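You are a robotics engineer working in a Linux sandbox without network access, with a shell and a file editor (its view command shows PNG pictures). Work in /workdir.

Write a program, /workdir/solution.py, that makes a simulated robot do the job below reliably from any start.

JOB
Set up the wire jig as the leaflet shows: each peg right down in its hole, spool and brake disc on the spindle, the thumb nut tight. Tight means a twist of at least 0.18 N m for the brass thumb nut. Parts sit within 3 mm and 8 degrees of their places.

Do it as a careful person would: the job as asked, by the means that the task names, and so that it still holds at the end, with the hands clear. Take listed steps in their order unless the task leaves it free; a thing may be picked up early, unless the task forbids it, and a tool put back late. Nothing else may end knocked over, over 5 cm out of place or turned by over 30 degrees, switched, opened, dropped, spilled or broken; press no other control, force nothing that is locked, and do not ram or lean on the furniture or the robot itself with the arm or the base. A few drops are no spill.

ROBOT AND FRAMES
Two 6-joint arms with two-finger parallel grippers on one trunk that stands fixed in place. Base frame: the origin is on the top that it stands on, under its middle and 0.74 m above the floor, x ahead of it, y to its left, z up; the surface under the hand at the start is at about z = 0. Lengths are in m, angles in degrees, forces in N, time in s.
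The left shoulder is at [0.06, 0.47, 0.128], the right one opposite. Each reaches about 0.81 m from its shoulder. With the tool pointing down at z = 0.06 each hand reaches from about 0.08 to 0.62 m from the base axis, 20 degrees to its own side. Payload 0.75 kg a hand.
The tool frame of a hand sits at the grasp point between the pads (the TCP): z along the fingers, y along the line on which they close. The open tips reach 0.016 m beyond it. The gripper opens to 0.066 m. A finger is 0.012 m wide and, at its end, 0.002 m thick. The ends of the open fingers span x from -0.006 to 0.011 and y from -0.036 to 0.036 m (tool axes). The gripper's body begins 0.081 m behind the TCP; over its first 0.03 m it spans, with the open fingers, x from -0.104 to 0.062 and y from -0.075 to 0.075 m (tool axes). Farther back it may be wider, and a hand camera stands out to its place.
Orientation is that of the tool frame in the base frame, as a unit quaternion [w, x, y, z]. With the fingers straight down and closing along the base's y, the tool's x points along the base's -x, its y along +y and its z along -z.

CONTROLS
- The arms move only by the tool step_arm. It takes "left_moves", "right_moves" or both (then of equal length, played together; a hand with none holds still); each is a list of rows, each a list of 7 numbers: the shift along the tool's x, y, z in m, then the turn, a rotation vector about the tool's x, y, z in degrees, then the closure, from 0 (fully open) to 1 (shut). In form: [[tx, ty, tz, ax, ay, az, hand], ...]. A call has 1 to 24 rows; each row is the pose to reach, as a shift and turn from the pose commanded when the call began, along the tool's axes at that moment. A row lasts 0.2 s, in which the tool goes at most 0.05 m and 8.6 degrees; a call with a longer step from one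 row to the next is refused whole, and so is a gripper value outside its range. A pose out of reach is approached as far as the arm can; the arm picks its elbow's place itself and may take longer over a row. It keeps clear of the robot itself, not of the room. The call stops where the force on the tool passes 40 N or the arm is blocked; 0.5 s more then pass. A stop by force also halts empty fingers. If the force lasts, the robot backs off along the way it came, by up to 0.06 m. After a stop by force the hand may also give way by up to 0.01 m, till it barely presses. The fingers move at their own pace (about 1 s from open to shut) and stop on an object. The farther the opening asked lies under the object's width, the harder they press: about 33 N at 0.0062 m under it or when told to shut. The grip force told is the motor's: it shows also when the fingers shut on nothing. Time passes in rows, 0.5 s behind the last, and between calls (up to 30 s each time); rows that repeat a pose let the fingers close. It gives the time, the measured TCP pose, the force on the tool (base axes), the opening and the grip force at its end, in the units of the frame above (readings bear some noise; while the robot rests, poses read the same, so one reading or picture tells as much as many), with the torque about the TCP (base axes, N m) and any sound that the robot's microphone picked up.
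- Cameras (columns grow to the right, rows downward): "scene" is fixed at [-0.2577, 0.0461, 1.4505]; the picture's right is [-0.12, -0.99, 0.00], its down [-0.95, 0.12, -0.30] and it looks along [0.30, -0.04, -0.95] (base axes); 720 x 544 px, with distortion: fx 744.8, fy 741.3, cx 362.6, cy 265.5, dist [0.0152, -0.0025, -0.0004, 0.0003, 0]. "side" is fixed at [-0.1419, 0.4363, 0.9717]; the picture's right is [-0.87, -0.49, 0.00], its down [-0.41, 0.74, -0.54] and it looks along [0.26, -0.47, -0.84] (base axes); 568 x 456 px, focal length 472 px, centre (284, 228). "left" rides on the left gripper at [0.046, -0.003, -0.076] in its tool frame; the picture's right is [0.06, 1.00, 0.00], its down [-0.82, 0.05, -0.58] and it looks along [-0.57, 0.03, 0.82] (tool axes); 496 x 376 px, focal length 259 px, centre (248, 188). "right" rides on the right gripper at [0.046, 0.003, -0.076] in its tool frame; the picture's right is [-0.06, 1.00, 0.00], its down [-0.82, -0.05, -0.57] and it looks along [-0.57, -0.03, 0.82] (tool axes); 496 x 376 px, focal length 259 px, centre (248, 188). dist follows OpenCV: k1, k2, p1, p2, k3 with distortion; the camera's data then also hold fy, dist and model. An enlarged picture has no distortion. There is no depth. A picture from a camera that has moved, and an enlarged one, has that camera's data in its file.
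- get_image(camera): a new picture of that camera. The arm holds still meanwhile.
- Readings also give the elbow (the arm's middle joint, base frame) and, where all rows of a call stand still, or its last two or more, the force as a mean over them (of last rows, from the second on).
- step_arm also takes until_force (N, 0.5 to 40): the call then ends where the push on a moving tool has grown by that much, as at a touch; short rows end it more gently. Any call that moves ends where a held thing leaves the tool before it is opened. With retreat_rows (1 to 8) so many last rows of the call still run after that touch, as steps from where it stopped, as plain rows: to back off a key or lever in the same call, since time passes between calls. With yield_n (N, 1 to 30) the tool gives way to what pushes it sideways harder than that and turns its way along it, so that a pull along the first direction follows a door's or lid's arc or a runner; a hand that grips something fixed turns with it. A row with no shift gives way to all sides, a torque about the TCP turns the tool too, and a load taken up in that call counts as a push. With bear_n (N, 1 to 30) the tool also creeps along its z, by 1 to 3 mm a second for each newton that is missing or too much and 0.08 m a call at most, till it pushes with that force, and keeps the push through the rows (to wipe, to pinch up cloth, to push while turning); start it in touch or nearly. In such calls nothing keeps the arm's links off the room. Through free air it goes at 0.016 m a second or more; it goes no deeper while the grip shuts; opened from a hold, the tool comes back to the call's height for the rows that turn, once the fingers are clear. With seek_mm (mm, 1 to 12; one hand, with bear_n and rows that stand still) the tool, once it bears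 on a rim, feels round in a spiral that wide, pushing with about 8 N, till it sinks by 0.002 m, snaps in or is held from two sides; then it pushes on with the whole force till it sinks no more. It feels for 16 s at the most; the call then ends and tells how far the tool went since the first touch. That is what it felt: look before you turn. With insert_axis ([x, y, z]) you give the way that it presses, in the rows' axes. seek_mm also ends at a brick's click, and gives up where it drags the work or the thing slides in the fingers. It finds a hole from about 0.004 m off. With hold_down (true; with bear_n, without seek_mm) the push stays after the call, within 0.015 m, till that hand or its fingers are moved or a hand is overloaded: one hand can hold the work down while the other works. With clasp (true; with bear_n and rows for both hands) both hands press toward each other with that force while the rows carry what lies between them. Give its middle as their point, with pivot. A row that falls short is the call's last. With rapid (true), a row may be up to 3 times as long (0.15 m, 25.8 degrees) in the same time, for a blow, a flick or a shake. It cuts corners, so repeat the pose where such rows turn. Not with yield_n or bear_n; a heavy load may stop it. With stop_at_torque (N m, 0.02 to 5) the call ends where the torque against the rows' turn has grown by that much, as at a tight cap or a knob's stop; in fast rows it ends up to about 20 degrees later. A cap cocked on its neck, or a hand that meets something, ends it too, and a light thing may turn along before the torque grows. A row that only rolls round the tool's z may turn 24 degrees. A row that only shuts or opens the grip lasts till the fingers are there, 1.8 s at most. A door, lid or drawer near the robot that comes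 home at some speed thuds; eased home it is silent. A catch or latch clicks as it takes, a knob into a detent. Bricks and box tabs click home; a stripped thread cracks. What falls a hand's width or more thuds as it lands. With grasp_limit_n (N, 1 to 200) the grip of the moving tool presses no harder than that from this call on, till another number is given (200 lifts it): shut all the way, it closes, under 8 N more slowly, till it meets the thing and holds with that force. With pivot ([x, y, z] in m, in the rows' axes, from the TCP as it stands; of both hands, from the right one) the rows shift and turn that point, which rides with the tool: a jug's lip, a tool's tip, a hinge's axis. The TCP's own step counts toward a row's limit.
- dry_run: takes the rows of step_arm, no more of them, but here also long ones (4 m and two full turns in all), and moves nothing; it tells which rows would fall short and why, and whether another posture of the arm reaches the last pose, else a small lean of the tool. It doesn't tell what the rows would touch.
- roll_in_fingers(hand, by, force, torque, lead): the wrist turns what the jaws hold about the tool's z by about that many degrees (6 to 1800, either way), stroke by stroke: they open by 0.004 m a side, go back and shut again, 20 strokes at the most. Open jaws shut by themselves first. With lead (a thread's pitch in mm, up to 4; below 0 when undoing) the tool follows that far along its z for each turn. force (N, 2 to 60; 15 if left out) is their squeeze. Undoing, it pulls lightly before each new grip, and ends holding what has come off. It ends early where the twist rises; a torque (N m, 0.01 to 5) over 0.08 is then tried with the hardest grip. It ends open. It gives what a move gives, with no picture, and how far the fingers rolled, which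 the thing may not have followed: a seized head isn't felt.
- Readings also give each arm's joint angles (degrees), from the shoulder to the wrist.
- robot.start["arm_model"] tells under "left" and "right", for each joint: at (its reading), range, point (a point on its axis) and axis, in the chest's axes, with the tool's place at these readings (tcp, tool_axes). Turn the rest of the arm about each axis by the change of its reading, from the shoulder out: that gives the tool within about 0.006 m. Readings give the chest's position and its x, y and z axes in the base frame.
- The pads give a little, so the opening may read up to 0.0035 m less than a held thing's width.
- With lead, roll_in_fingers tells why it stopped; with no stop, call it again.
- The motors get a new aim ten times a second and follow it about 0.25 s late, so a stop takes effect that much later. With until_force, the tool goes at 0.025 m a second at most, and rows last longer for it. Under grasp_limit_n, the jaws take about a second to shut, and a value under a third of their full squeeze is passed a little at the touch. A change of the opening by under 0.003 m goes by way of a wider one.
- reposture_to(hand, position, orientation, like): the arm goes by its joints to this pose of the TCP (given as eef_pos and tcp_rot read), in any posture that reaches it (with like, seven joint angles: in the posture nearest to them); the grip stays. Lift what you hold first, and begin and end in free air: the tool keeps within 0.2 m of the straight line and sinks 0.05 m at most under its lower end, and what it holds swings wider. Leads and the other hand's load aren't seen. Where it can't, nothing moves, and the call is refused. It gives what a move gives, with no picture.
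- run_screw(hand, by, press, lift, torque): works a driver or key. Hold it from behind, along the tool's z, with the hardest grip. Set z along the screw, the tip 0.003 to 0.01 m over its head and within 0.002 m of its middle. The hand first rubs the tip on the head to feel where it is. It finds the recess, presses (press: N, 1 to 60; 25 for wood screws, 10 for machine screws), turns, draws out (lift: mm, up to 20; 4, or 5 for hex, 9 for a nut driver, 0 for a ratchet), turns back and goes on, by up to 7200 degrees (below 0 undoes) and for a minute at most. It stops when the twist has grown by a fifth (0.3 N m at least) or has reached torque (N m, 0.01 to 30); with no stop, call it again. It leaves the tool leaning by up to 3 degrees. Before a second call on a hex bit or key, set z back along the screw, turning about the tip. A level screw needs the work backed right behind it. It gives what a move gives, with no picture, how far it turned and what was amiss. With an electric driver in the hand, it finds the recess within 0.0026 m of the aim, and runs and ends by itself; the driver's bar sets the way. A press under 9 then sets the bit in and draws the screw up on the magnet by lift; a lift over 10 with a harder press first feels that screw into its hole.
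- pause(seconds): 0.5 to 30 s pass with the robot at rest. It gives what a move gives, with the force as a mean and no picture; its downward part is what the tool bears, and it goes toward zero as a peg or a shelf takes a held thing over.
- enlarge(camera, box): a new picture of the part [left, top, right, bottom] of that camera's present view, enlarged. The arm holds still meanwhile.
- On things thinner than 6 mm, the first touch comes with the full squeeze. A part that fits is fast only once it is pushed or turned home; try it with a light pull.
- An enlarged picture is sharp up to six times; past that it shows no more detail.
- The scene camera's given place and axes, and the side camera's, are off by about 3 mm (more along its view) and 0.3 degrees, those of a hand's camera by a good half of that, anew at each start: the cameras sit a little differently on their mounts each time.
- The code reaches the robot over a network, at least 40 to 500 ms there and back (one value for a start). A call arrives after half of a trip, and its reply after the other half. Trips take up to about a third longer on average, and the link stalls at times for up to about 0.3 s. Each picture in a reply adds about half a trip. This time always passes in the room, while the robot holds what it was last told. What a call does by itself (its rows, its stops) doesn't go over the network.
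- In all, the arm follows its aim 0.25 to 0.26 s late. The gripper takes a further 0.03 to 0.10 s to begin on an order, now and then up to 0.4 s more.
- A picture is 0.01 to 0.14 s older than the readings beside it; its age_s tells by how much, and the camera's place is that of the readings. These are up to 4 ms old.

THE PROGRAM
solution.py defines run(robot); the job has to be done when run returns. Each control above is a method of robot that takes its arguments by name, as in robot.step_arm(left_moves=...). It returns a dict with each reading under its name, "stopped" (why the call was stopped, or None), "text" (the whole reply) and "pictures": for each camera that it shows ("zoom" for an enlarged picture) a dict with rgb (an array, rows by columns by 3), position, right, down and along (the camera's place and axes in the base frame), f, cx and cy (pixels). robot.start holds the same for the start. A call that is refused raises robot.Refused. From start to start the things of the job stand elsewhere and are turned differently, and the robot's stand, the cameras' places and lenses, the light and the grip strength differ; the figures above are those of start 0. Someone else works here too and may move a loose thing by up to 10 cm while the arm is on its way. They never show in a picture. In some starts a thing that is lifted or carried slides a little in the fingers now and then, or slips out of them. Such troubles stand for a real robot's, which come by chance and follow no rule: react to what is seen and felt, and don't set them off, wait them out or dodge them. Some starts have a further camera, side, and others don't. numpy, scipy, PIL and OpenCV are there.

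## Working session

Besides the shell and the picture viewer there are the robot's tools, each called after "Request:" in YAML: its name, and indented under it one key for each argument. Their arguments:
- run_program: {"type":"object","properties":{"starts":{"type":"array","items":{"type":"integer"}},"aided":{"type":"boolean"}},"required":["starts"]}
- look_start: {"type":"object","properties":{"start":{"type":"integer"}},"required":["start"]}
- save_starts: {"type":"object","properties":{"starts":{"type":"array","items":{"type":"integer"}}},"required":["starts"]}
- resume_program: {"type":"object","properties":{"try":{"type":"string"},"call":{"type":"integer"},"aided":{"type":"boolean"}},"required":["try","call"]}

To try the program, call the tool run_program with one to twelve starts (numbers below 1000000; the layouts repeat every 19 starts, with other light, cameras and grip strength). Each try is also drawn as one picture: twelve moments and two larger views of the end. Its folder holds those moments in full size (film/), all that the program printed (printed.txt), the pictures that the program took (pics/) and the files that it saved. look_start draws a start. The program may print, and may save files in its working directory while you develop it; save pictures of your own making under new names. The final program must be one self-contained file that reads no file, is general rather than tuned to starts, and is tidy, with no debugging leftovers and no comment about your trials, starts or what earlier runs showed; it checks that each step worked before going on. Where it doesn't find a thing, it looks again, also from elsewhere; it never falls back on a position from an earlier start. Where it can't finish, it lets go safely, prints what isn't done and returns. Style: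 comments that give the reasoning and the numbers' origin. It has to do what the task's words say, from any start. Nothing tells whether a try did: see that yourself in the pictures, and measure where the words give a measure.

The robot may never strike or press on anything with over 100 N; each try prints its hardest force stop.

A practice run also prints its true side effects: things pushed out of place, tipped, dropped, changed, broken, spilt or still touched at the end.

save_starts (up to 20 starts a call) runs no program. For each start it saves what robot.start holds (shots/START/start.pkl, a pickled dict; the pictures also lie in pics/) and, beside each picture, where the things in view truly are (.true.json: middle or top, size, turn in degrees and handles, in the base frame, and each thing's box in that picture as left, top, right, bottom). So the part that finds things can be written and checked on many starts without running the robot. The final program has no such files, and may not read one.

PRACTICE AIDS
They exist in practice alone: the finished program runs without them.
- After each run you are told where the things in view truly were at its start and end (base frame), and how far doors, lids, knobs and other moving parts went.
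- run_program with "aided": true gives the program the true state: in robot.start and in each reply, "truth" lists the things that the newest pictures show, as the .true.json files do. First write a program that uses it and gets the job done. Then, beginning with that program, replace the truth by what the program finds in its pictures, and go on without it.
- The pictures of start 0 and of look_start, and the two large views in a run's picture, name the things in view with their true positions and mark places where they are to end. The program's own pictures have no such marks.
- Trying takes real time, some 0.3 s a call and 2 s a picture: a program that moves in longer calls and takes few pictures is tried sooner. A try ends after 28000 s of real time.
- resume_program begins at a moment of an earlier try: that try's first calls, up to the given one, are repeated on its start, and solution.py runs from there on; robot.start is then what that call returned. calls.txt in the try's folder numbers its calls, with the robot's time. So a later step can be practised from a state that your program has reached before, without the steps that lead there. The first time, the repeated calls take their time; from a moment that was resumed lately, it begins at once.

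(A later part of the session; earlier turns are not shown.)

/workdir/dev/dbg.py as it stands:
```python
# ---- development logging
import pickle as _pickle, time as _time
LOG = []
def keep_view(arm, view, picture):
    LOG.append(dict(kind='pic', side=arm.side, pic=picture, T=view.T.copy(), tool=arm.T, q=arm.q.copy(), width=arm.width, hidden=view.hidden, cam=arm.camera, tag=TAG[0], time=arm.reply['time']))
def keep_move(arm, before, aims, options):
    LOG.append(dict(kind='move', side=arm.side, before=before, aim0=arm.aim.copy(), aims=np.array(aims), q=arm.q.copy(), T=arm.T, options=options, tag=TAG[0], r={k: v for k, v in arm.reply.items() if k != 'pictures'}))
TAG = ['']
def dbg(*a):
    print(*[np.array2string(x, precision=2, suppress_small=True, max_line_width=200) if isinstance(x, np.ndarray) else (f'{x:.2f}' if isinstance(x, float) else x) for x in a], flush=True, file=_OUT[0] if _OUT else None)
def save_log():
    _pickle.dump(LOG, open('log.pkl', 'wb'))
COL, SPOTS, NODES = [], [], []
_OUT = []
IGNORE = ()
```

Request:
run_program:
  starts: [232,233,234,235,236,237]

```text
start 232: the program ran to its end; ended at 1009 s after 715 calls; force stops 0; side effects: none; picture: runs/029_start232/film.png
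truly, at the start (base frame, m): large black peg middle [0.204, 0.292, 0.025], turned -121.0 degrees; large black peg middle [0.196, 0.181, 0.025], turned -121.0 degrees; medium red peg middle [0.135, 0.274, 0.025], turned -121.0 degrees; medium red peg middle [0.247, 0.267, 0.025], turned -121.0 degrees; medium red peg middle [0.153, 0.206, 0.025], turned -121.0 degrees; small white peg middle [0.161, 0.318, 0.025], turned -121.0 degrees; small white peg middle [0.221, 0.224, 0.025], turned -121.0 degrees; small white peg middle [0.11, 0.231, 0.025], turned -121.0 degrees; small white peg middle [0.178, 0.249, 0.025], turned -121.0 degrees; jig wire spool middle [0.255, -0.266, 0.013], turned -134.0 degrees; brake disc middle [0.373, -0.217, 0.005], turned 152.0 degrees; brass thumb nut middle [0.451, -0.396, 0.007], turned -131.0 degrees; brass wire spool middle [0.58, -0.545, 0.013], turned -90.0 degrees; copper wire spool middle [0.61, -0.465, 0.013], turned -90.0 degrees; peg block middle [0.178, 0.249, 0.011], turned -121.0 degrees; leaflet middle [0.534, -0.067, 0.133], turned -91.0 degrees
truly, at the end (base frame, m): large black peg middle [0.307, 0.017, 0.03], turned -136.0 degrees; large black peg middle [0.307, -0.047, 0.03], turned 146.0 degrees; medium red peg middle [0.275, -0.079, 0.03], turned -11.0 degrees; medium red peg middle [0.275, 0.049, 0.03], turned -136.0 degrees; medium red peg middle [0.211, -0.015, 0.03], turned -121.0 degrees; small white peg middle [0.243, 0.017, 0.03], turned -121.0 degrees; small white peg middle [0.275, -0.015, 0.03], turned -121.0 degrees; small white peg middle [0.243, -0.047, 0.03], turned -121.0 degrees; small white peg middle [0.339, -0.015, 0.03], turned -122.0 degrees; jig wire spool middle [0.275, -0.143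, 0.031], turned -119.0 degrees; brake disc middle [0.275, -0.143, 0.049], turned 100.0 degrees; brass thumb nut middle [0.275, -0.143, 0.061], turned -105.0 degrees; peg block middle [0.178, 0.248, 0.011], turned -121.0 degrees; brass wire spool middle [0.58, -0.545, 0.013], turned -90.0 degrees; copper wire spool middle [0.61, -0.465, 0.013], turned -90.0 degrees
Trouble: dropped (test).
Trouble: dropped (test).
Trouble: the red peg has shifted too far in the fingers.
Trouble: the arm doesn't reach there.
Trouble: dropped (test).
All parts are seen in their places, and the thumb nut is tight.

start 233: the program ran to its end; ended at 993 s after 697 calls; force stops 0; side effects: none; picture: runs/029_start233/film.png
truly, at the start (base frame, m): large black peg middle [0.241, 0.23, 0.025], turned -91.0 degrees; large black peg middle [0.29, 0.129, 0.025], turned -91.0 degrees; medium red peg middle [0.19, 0.18, 0.025], turned -91.0 degrees; medium red peg middle [0.291, 0.229, 0.025], turned -91.0 degrees; medium red peg middle [0.24, 0.13, 0.025], turned -91.0 degrees; small white peg middle [0.191, 0.23, 0.025], turned -91.0 degrees; small white peg middle [0.29, 0.179, 0.025], turned -91.0 degrees; small white peg middle [0.19, 0.13, 0.025], turned -91.0 degrees; small white peg middle [0.24, 0.18, 0.025], turned -91.0 degrees; jig wire spool middle [0.134, -0.2, 0.013], turned -9.0 degrees; brake disc middle [0.319, -0.256, 0.005], turned -96.0 degrees; brass thumb nut middle [0.468, -0.422, 0.007], turned 8.0 degrees; leaflet middle [0.564, 0.03, 0.133], turned -97.0 degrees; peg block middle [0.24, 0.18, 0.011], turned -91.0 degrees
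truly, at the end (base frame, m): large black peg middle [0.357, 0.017, 0.03], turned -105.0 degrees; large black peg middle [0.357, -0.047, 0.03], turned -91.0 degrees; medium red peg middle [0.325, 0.049, 0.03], turned -91.0 degrees; medium red peg middle [0.325, -0.079, 0.03], turned 92.0 degrees; medium red peg middle [0.261, -0.015, 0.03], turned -90.0 degrees; small white peg middle [0.293, 0.017, 0.03], turned -85.0 degrees; small white peg middle [0.293, -0.047, 0.03], turned -105.0 degrees; small white peg middle [0.325, -0.015, 0.03], turned -121.0 degrees; small white peg middle [0.389, -0.015, 0.03], turned -91.0 degrees; jig wire spool middle [0.325, -0.143, 0.031], turned -39.0 degrees; brake disc middle [0.325, -0.143, 0.049], turned -100.0 degrees; brass thumb nut middle [0.325, -0.143, 0.061], turned 26.0 degrees; peg block middle [0.24, 0.179, 0.011], turned -91.0 degrees
Trouble: dropped (test).
Trouble: dropped (test).
Trouble: the brake disc is no longer where it was.
Trouble: dropped (test).
All parts are seen in their places, and the thumb nut is tight.

start 234: the program ran to its end; ended at 1039 s after 713 calls; force stops 0; side effects: none; picture: runs/029_start234/film.png
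truly, at the start (base frame, m): large black peg middle [0.308, 0.407, 0.025], turned -87.0 degrees; large black peg middle [0.363, 0.31, 0.025], turned -87.0 degrees; medium red peg middle [0.261, 0.355, 0.025], turned -87.0 degrees; medium red peg middle [0.358, 0.41, 0.025], turned -87.0 degrees; medium red peg middle [0.313, 0.307, 0.025], turned -87.0 degrees; small white peg middle [0.258, 0.405, 0.025], turned -87.0 degrees; small white peg middle [0.361, 0.36, 0.025], turned -87.0 degrees; small white peg middle [0.263, 0.305, 0.025], turned -87.0 degrees; small white peg middle [0.311, 0.357, 0.025], turned -87.0 degrees; jig wire spool middle [0.172, -0.123, 0.013], turned 13.0 degrees; brake disc middle [0.323, -0.167, 0.005], turned -175.0 degrees; brass thumb nut middle [0.215, -0.211, 0.007], turned -152.0 degrees; brass wire spool middle [0.53, -0.445, 0.013], turned -90.0 degrees; copper wire spool middle [0.56, -0.365, 0.013], turned -90.0 degrees; peg block middle [0.311, 0.357, 0.011], turned -87.0 degrees; leaflet middle [0.506, -0.066, 0.133], turned -86.0 degrees
truly, at the end (base frame, m): large black peg middle [0.257, 0.053, 0.03], turned 108.0 degrees; large black peg middle [0.257, 0.117, 0.03], turned -118.0 degrees; medium red peg middle [0.225, 0.149, 0.03], turned -118.0 degrees; medium red peg middle [0.225, 0.021, 0.03], turned -147.0 degrees; medium red peg middle [0.161, 0.085, 0.03], turned -136.0 degrees; small white peg middle [0.225, 0.085, 0.03], turned -148.0 degrees; small white peg middle [0.193, 0.053, 0.03], turned -133.0 degrees; small white peg middle [0.289, 0.085, 0.03], turned 80.0 degrees; small white peg middle [0.193, 0.117, 0.03], turned -133.0 degrees; jig wire spool middle [0.225, -0.043, 0.031], turned 12.0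 degrees; brake disc middle [0.225, -0.043, 0.049], turned -180.0 degrees; brass thumb nut middle [0.225, -0.043, 0.061], turned -165.0 degrees; peg block middle [0.311, 0.357, 0.011], turned -87.0 degrees; brass wire spool middle [0.53, -0.445, 0.013], turned -90.0 degrees; copper wire spool middle [0.56, -0.365, 0.013], turned -90.0 degrees
Trouble: dropped (test).
Trouble: dropped (test).
Trouble: the brake disc is no longer where it was.
Trouble: dropped (test).
All parts are seen in their places, and the thumb nut is tight.

start 235: the program ran to its end; ended at 1039 s after 678 calls; force stops 0; side effects: none; picture: runs/029_start235/film.png
truly, at the start (base frame, m): large black peg middle [0.287, 0.302, 0.025], turned -96.0 degrees; large black peg middle [0.327, 0.198, 0.025], turned -96.0 degrees; medium red peg middle [0.232, 0.257, 0.025], turned -96.0 degrees; medium red peg middle [0.337, 0.297, 0.025], turned -96.0 degrees; medium red peg middle [0.277, 0.202, 0.025], turned -96.0 degrees; small white peg middle [0.237, 0.307, 0.025], turned -96.0 degrees; small white peg middle [0.332, 0.247, 0.025], turned -96.0 degrees; small white peg middle [0.227, 0.207, 0.025], turned -96.0 degrees; small white peg middle [0.282, 0.252, 0.025], turned -96.0 degrees; jig wire spool middle [0.067, -0.308, 0.013], turned -156.0 degrees; brake disc middle [0.35, -0.297, 0.005], turned 87.0 degrees; brass thumb nut middle [0.222, -0.239, 0.007], turned 116.0 degrees; brass wire spool middle [0.48, -0.495, 0.013], turned -90.0 degrees; copper wire spool middle [0.51, -0.415, 0.013], turned -90.0 degrees; peg block middle [0.282, 0.252, 0.011], turned -96.0 degrees
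truly, at the end (base frame, m): large black peg middle [0.207, 0.067, 0.03], turned -140.0 degrees; large black peg middle [0.207, 0.003, 0.03], turned -126.0 degrees; medium red peg middle [0.111, 0.035, 0.03], turned -139.0 degrees; medium red peg middle [0.175, -0.029, 0.03], turned 1.0 degrees; medium red peg middle [0.175, 0.099, 0.03], turned -123.0 degrees; small white peg middle [0.175, 0.035, 0.03], turned -125.0 degrees; small white peg middle [0.239, 0.035, 0.03], turned -126.0 degrees; small white peg middle [0.143, 0.003, 0.03], turned 126.0 degrees; small white peg middle [0.143, 0.067, 0.03], turned -126.0 degrees; jig wire spool middle [0.175, -0.093, 0.031], turned -171.0 degrees; brake disc middle [0.175, -0.093, 0.049], turned 132.0 degrees; brass thumb nut middle [0.175, -0.093, 0.061], turned 117.0 degrees; peg block middle [0.281, 0.251, 0.011], turned -96.0 degrees; brass wire spool middle [0.48, -0.495, 0.013], turned -90.0 degrees; copper wire spool middle [0.51, -0.415, 0.013], turned -90.0 degrees
Trouble: dropped (test).
Trouble: dropped (test).
Trouble: dropped (test).
All parts are seen in their places, and the thumb nut is tight.

start 236: the program ran to its end; ended at 864 s after 627 calls; force stops 0; side effects: none; picture: runs/029_start236/film.png
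truly, at the start (base frame, m): large black peg middle [0.308, 0.343, 0.025], turned -118.0 degrees; large black peg middle [0.306, 0.231, 0.025], turned -118.0 degrees; medium red peg middle [0.241, 0.322, 0.025], turned -118.0 degrees; medium red peg middle [0.353, 0.319, 0.025], turned -118.0 degrees; medium red peg middle [0.262, 0.254, 0.025], turned -118.0 degrees; small white peg middle [0.264, 0.366, 0.025], turned -118.0 degrees; small white peg middle [0.329, 0.275, 0.025], turned -118.0 degrees; small white peg middle [0.217, 0.278, 0.025], turned -118.0 degrees; small white peg middle [0.285, 0.299, 0.025], turned -118.0 degrees; jig wire spool middle [0.345, -0.213, 0.013], turned -112.0 degrees; brake disc middle [0.439, -0.269, 0.005], turned -95.0 degrees; brass thumb nut middle [0.431, -0.332, 0.007], turned 69.0 degrees; peg block middle [0.285, 0.299, 0.011], turned -118.0 degrees; brass wire spool middle [0.63, -0.495, 0.013], turned -90.0 degrees; copper wire spool middle [0.66, -0.415, 0.013], turned -90.0 degrees; stepped side panel middle [0.455, -0.873, 0.106], turned -90.0 degrees
truly, at the end (base frame, m): large black peg middle [0.357, 0.067, 0.03], turned -144.0 degrees; large black peg middle [0.357, 0.003, 0.03], turned -60.0 degrees; medium red peg middle [0.325, 0.099, 0.03], turned -133.0 degrees; medium red peg middle [0.325, -0.029, 0.03], turned -148.0 degrees; medium red peg middle [0.261, 0.035, 0.03], turned -133.0 degrees; small white peg middle [0.293, 0.067, 0.03], turned -124.0 degrees; small white peg middle [0.293, 0.003, 0.03], turned -148.0 degrees; small white peg middle [0.325, 0.035, 0.03], turned -88.0 degrees; small white peg middle [0.389, 0.035, 0.03], turned -54.0 degrees; jig wire spool middle [0.325,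 -0.093, 0.031], turned -97.0 degrees; brake disc middle [0.325, -0.093, 0.049], turned -62.0 degrees; brass thumb nut middle [0.325, -0.093, 0.061], turned 98.0 degrees; peg block middle [0.285, 0.298, 0.011], turned -118.0 degrees
Trouble: dropped (test).
Trouble: dropped (test).
Trouble: dropped (test).
All parts are seen in their places, and the thumb nut is tight.

start 237: the program ran to its end; ended at 1039 s after 769 calls; force stops 1, the hardest at 40 N; side effects: none; picture: runs/029_start237/film.png
truly, at the start (base frame, m): large black peg middle [0.287, 0.274, 0.025], turned -74.0 degrees; large black peg middle [0.363, 0.192, 0.025], turned -74.0 degrees; medium red peg middle [0.253, 0.213, 0.025], turned -74.0 degrees; medium red peg middle [0.336, 0.288, 0.025], turned -74.0 degrees; medium red peg middle [0.315, 0.178, 0.025], turned -74.0 degrees; small white peg middle [0.239, 0.261, 0.025], turned -74.0 degrees; small white peg middle [0.349, 0.24, 0.025], turned -74.0 degrees; small white peg middle [0.267, 0.165, 0.025], turned -74.0 degrees; small white peg middle [0.301, 0.226, 0.025], turned -74.0 degrees; jig wire spool middle [0.098, -0.264, 0.013], turned -166.0 degrees; brake disc middle [0.275, -0.254, 0.005], turned 49.0 degrees; brass thumb nut middle [0.324, -0.351, 0.007], turned 131.0 degrees; brass wire spool middle [0.53, -0.545, 0.013], turned -90.0 degrees; peg block middle [0.301, 0.226, 0.011], turned -74.0 degrees; copper wire spool middle [0.56, -0.465, 0.013], turned -90.0 degrees; leaflet middle [0.518, -0.042, 0.133], turned -92.0 degrees
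truly, at the end (base frame, m): large black peg middle [0.257, 0.017, 0.03], turned -88.0 degrees; large black peg middle [0.257, -0.047, 0.03], turned -103.0 degrees; medium red peg middle [0.161, -0.015, 0.03], turned -89.0 degrees; medium red peg middle [0.225, 0.049, 0.03], turned -119.0 degrees; medium red peg middle [0.244, 0.104, 0.009], turned -113.0 degrees; small white peg middle [0.289, -0.015, 0.03], turned -7.0 degrees; small white peg middle [0.225, -0.015, 0.03], turned -104.0 degrees; small white peg middle [0.193, -0.047, 0.03], turned -88.0 degrees; small white peg middle [0.193, 0.017, 0.03], turned -103.0 degrees; jig wire spool middle [0.225, -0.142, 0.031], turned 179.0 degrees; brake disc middle [0.225, -0.143, 0.049], turned 68.0 degrees; brass thumb nut middle [0.225, -0.143, 0.061], turned 142.0 degrees; peg block middle [0.301, 0.226, 0.011], turned -74.0 degrees; brass wire spool middle [0.53, -0.545, 0.013], turned -90.0 degrees; copper wire spool middle [0.56, -0.465, 0.013], turned -90.0 degrees
Trouble: dropped (test).
Trouble: the red peg can't be reached as it lies.
Trouble: the red peg can't be reached as it lies.
Trouble: the red peg can't be reached as it lies.
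Trouble: the red peg can't be reached as it lies.
Trouble: dropped (test).
Trouble: the left arm was stopped: stopped in row 1 (left hand): the force on the tool passed its limit at 40 N (the readings are from after the stop); the commanded pose is now the measured one.
Trouble: the white peg has shifted too far in the fingers.
Trouble: dropped (test).
Not done: red peg
```

```bash
cd /workdir/dev; grep -v "^plan .* None" ../runs/029_start237/dbg.txt | awk '/DROP/{n++} n==1' | grep -v "^sight\|^block" | head -8 | cut -c1-200; echo ...;  grep -v "^plan .* None" ../runs/029_start237/dbg.txt | awk '/DROP/{n++} n==2' | grep -v "^sight\|^block\|^seated" | head -42 | cut -c1-170; echo; grep -v "^plan .* None" ../runs/029_start232/dbg.txt | awk '/DROP/{n++} n==2' | grep -v "^sight\|^block\|^seated" | head -26 | cut -c1-170
```

```text
DROP red peg [220.04  48.57  81.4 ]
TROUBLE dropped (test) 
== red peg 1 183.50
seated red peg 0.00 [ 0.08  0.63 -0.74] 0.04 [0.21 0.03 7.26] False 186.30
seated red peg 0.01 [0.44 0.45 0.62] 0.02 [0.28 0.35 6.46] False 191.10
loose spo0.73(93,-262,1) whi0.69(234,264,1) thu0.69(319,-349,1) whi0.68(261,168,1) bra0.66(270,-251,1) whi0.61(344,244,1) whi0.60(296,230,1) red0.57(330,292,1) spa0.47(554,-462,1) red0.45(233,109,0)
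identify red peg [0.71 0.29 0.47 0.71] [ 2.36 -1.5   0.  ] 1.00 21.00
plan left red peg 0.05 -0.00
...
DROP white peg [226.33  94.21 126.6 ]
TROUBLE dropped (test) 
== white peg 1 331.80
loose spo0.73(93,-262,1) thu0.68(319,-349,1) whi0.67(296,230,1) bra0.66(270,-251,1) whi0.59(261,168,1) whi0.59(344,244,1) red0.48(234,109,0) whi0.48(257,180,0) spa0.46(55
errors right [ 0.93  0.04  0.61 -3.48 -0.57 -4.08] [-5.21  6.71  0.17]
identify white peg [0.26 0.14 0.   0.17 0.15 0.   0.27 0.1  0.   0.11 0.19 0.17 0.26 0.07 0.34 0.08 0.19 0.04 0.35 0.06 0.25 0.06] [  3.04  -5.65 -13.  ] 0.00 19.00
identify white peg [0.41 0.42 0.33 0.41 0.26 0.2  0.1  0.13 0.24 0.25 0.14 0.11] [ 1.12 -0.41  0.  ] 1.00 21.00
plan left white peg 0.01 -0.00
plan right white peg 3.86 50.00
refit 0.53 [-0.83 -0.7   0.  ]
at grasp [-0.5   0.57 -0.64]
hold 0.52 [ 0.78 -0.23 -0.02] 0.57 10.60
dab 0 [0. 0.] [ 0.15  0.35 -7.33] [0.1, -0.8, 3.3]
push [ 0.1   0.23 -0.29] [1.8, -2.8, 9.7]
hold 0.63 [ 0.03 -0.09 -0.36] 0.25 10.60
== white peg 0 421.90
identify white peg [0.43 0.38 0.31 0.43 0.54 0.16 0.2  0.25 0.32 0.14 0.21 0.27] [-4.97 11.84 -3.  ] 0.00 27.00
plan left white peg 3.76 -50.00
plan left white peg 3.86 -40.00
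plan left white peg 3.79 -40.00
plan left white peg 3.61 -40.00
plan left white peg 3.76 -50.00
plan left white peg 3.59 -40.00
plan left white peg 3.74 -40.00
plan left white peg 3.84 -40.00
plan left white peg 3.70 -40.00
refit 0.40 [-3.26  1.75  0.  ]
TROUBLE the left arm was stopped: stopped in row 1 (left hand): the force on the tool passed its limit at 40 N (the readings are from after the stop); the commanded pose 
== white peg 1 445.90
loose spo0.73(93,-262,1) thu0.69(319,-349,1) bra0.66(270,-251,1) whi0.61(262,168,1) whi0.54(344,244,1) spa0.45(554,-462,1) whi0.45(257,180,0) red0.44(233,109,0) spa0.38(5
identify white peg [0.26 0.16 0.17 0.2  0.17 0.   0.29 0.1  0.21 0.08 0.19 0.09 0.29 0.09 0.34 0.09 0.17 0.03 0.   0.06 0.24 0.  ] [  4.51   3.1  -13.  ] 0.00 19.00
identify white peg [0.54 0.35 0.43 0.54 0.48 0.15 0.15 0.08 0.39 0.16 0.18 0.15] [ 0.97 -0.34  0.  ] 1.00 21.00
plan left white peg 0.03 -0.00
plan right white peg 2.56 32.00
refit 0.47 [-0.26 -0.46  0.  ]
at grasp [ 0.38 -0.27  0.17]
hold 0.54 [ 1.3  -0.31 -1.41] -0.03 10.60
dab 0 [0. 0.] [ 1.79 -0.85  0.44] [2.1, -8.7, 8.6]
dab 1 [0. 0.] [ 0.49 -0.22 -0.27] [0.5, -5.4, 11.1]
dab 2 [-0.25  0.  ] [ 0.22  0.4  -4.15] [0.3, 0.2, 3.2]
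push [ 0.13 -0.01  0.57] [1.3, -1.6, 8.1]
hold 0.55 [-0.   -0.04 -0.44] -0.39 10.60

DROP red peg [192.34 101.55 118.81]
TROUBLE dropped (test) 
== red peg 1 310.30
loose spo0.76(260,-269,1) whi0.75(166,319,1) whi0.74(115,233,1) red0.73(158,207,1) whi0.71(228,225,1) red0.70(253,268,1) bra0.67(381,-219,1) thu0.65(459,-400,1) whi0.63(1
identify red peg [0.61 0.34 0.41 0.61] [ 0.96 -2.85  0.  ] 1.00 21.00
plan left red peg 0.05 -0.00
plan right red peg 2.27 32.00
refit 0.75 [-0.34  0.31  0.  ]
at grasp [-0.75  0.22  0.37]
hold 0.56 [-0.45  0.12 -0.29] -0.40 16.70
dab 0 [0. 0.] [ 0.11 -0.49 -8.35] [-0.1, -1.4, 3.0]
push [-0.23 -0.12  0.13] [-1.6, 4.0, 7.0]
hold 0.51 [ 0.45 -0.14 -0.53] 0.06 16.70
== red peg 0 364.70
identify red peg [0.61 0.35 0.39 0.61] [-0.33  0.44  0.  ] 1.00 21.00
plan left red peg 0.02 -0.00
refit 0.59 [ 0.16 -0.16  0.  ]
at grasp [0.02 0.14 0.18]
hold 0.58 [ 0.01 -0.01  0.43] 0.22 16.60
dab 0 [0. 0.] [-0.12 -0.31 -6.88] [0.9, -1.0, 2.9]
push [ 0.07  0.01 -0.76] [2.3, -4.1, 10.4]
hold 0.64 [ 0.25  0.02 -1.16] -0.31 16.60
== red peg 0 395.60
identify red peg [0.48 0.13 0.16 0.06 0.46 0.22 0.18 0.02 0.36 0.22 0.16] [ 1.37 -2.36  0.  ] 0.00 9.00
plan left red peg 3.38 -50.00
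refit 0.69 [-1.11 -1.11  0.  ]
```

```bash
cd /workdir/dev; ls; cat build.sh final.sh; wc -l src/*
```

```text
a1.py
a10.py
a11.py
a12.py
a13.py
a14.py
a15.py
a16.py
a17.py
a18.py
a19.py
a2.py
a20.py
a21.py
a22.py
a23.py
a24.py
a25.py
a3.py
a4.py
a5.py
a6.py
a7.py
a8.py
a9.py
b1.py
b10.py
b11.py
b12.py
b13.py
b14.py
b2.py
b3.py
b4.py
b5.py
b6.py
b7.py
b8.py
b9.py
base.py
build.sh
cu.py
dbg.py
dv.py
e1.py
e10.py
e11.py
e2.py
e3.py
e4.py
e5.py
e6.py
e7.py
e8.py
e9.py
ed.py
fake.py
final.py
final.sh
idn.py
idx.py
lib.py
mont.py
mv.py
nutplot.py
raw.py
res.py
run.py
show.py
src
src_bak1
src_before_tidy
src_old
st.sh
vis.py
x.py
x_drop.py
x_ign.py
x_nut.py
x_nut2.py
#!/bin/bash
# usage: build.sh [extra file]  -> dev build with debug lines
cd /workdir/dev
( for f in src/*.py; do cat $f; echo; echo; done; cat dbg.py 2>/dev/null; [ -n "$1" ] && cat $1 ) > lib.py
cp lib.py ../solution.py
#!/bin/bash
# the delivered file: the sources without the logging lines
cd /workdir/dev
python3 - <<'P'
import glob
s='\n\n'.join(''.join(l for l in open(f) if not l.rstrip().endswith('# DBG')).strip('\n')+'\n' for f in sorted(glob.glob('src/*.py')))
open('/workdir/solution.py','w').write(s); open('final.py','w').write(s)
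P
   46 src/00_head.py
  111 src/10_geom.py
   88 src/20_view.py
   95 src/22_solid.py
   95 src/23_edges.py
  129 src/25_jig.py
   45 src/26_leaflet.py
  249 src/27_bench.py
  296 src/30_arm.py
  395 src/40_hand.py
  344 src/50_job.py
   16 src/60_run.py
 1909 total
```

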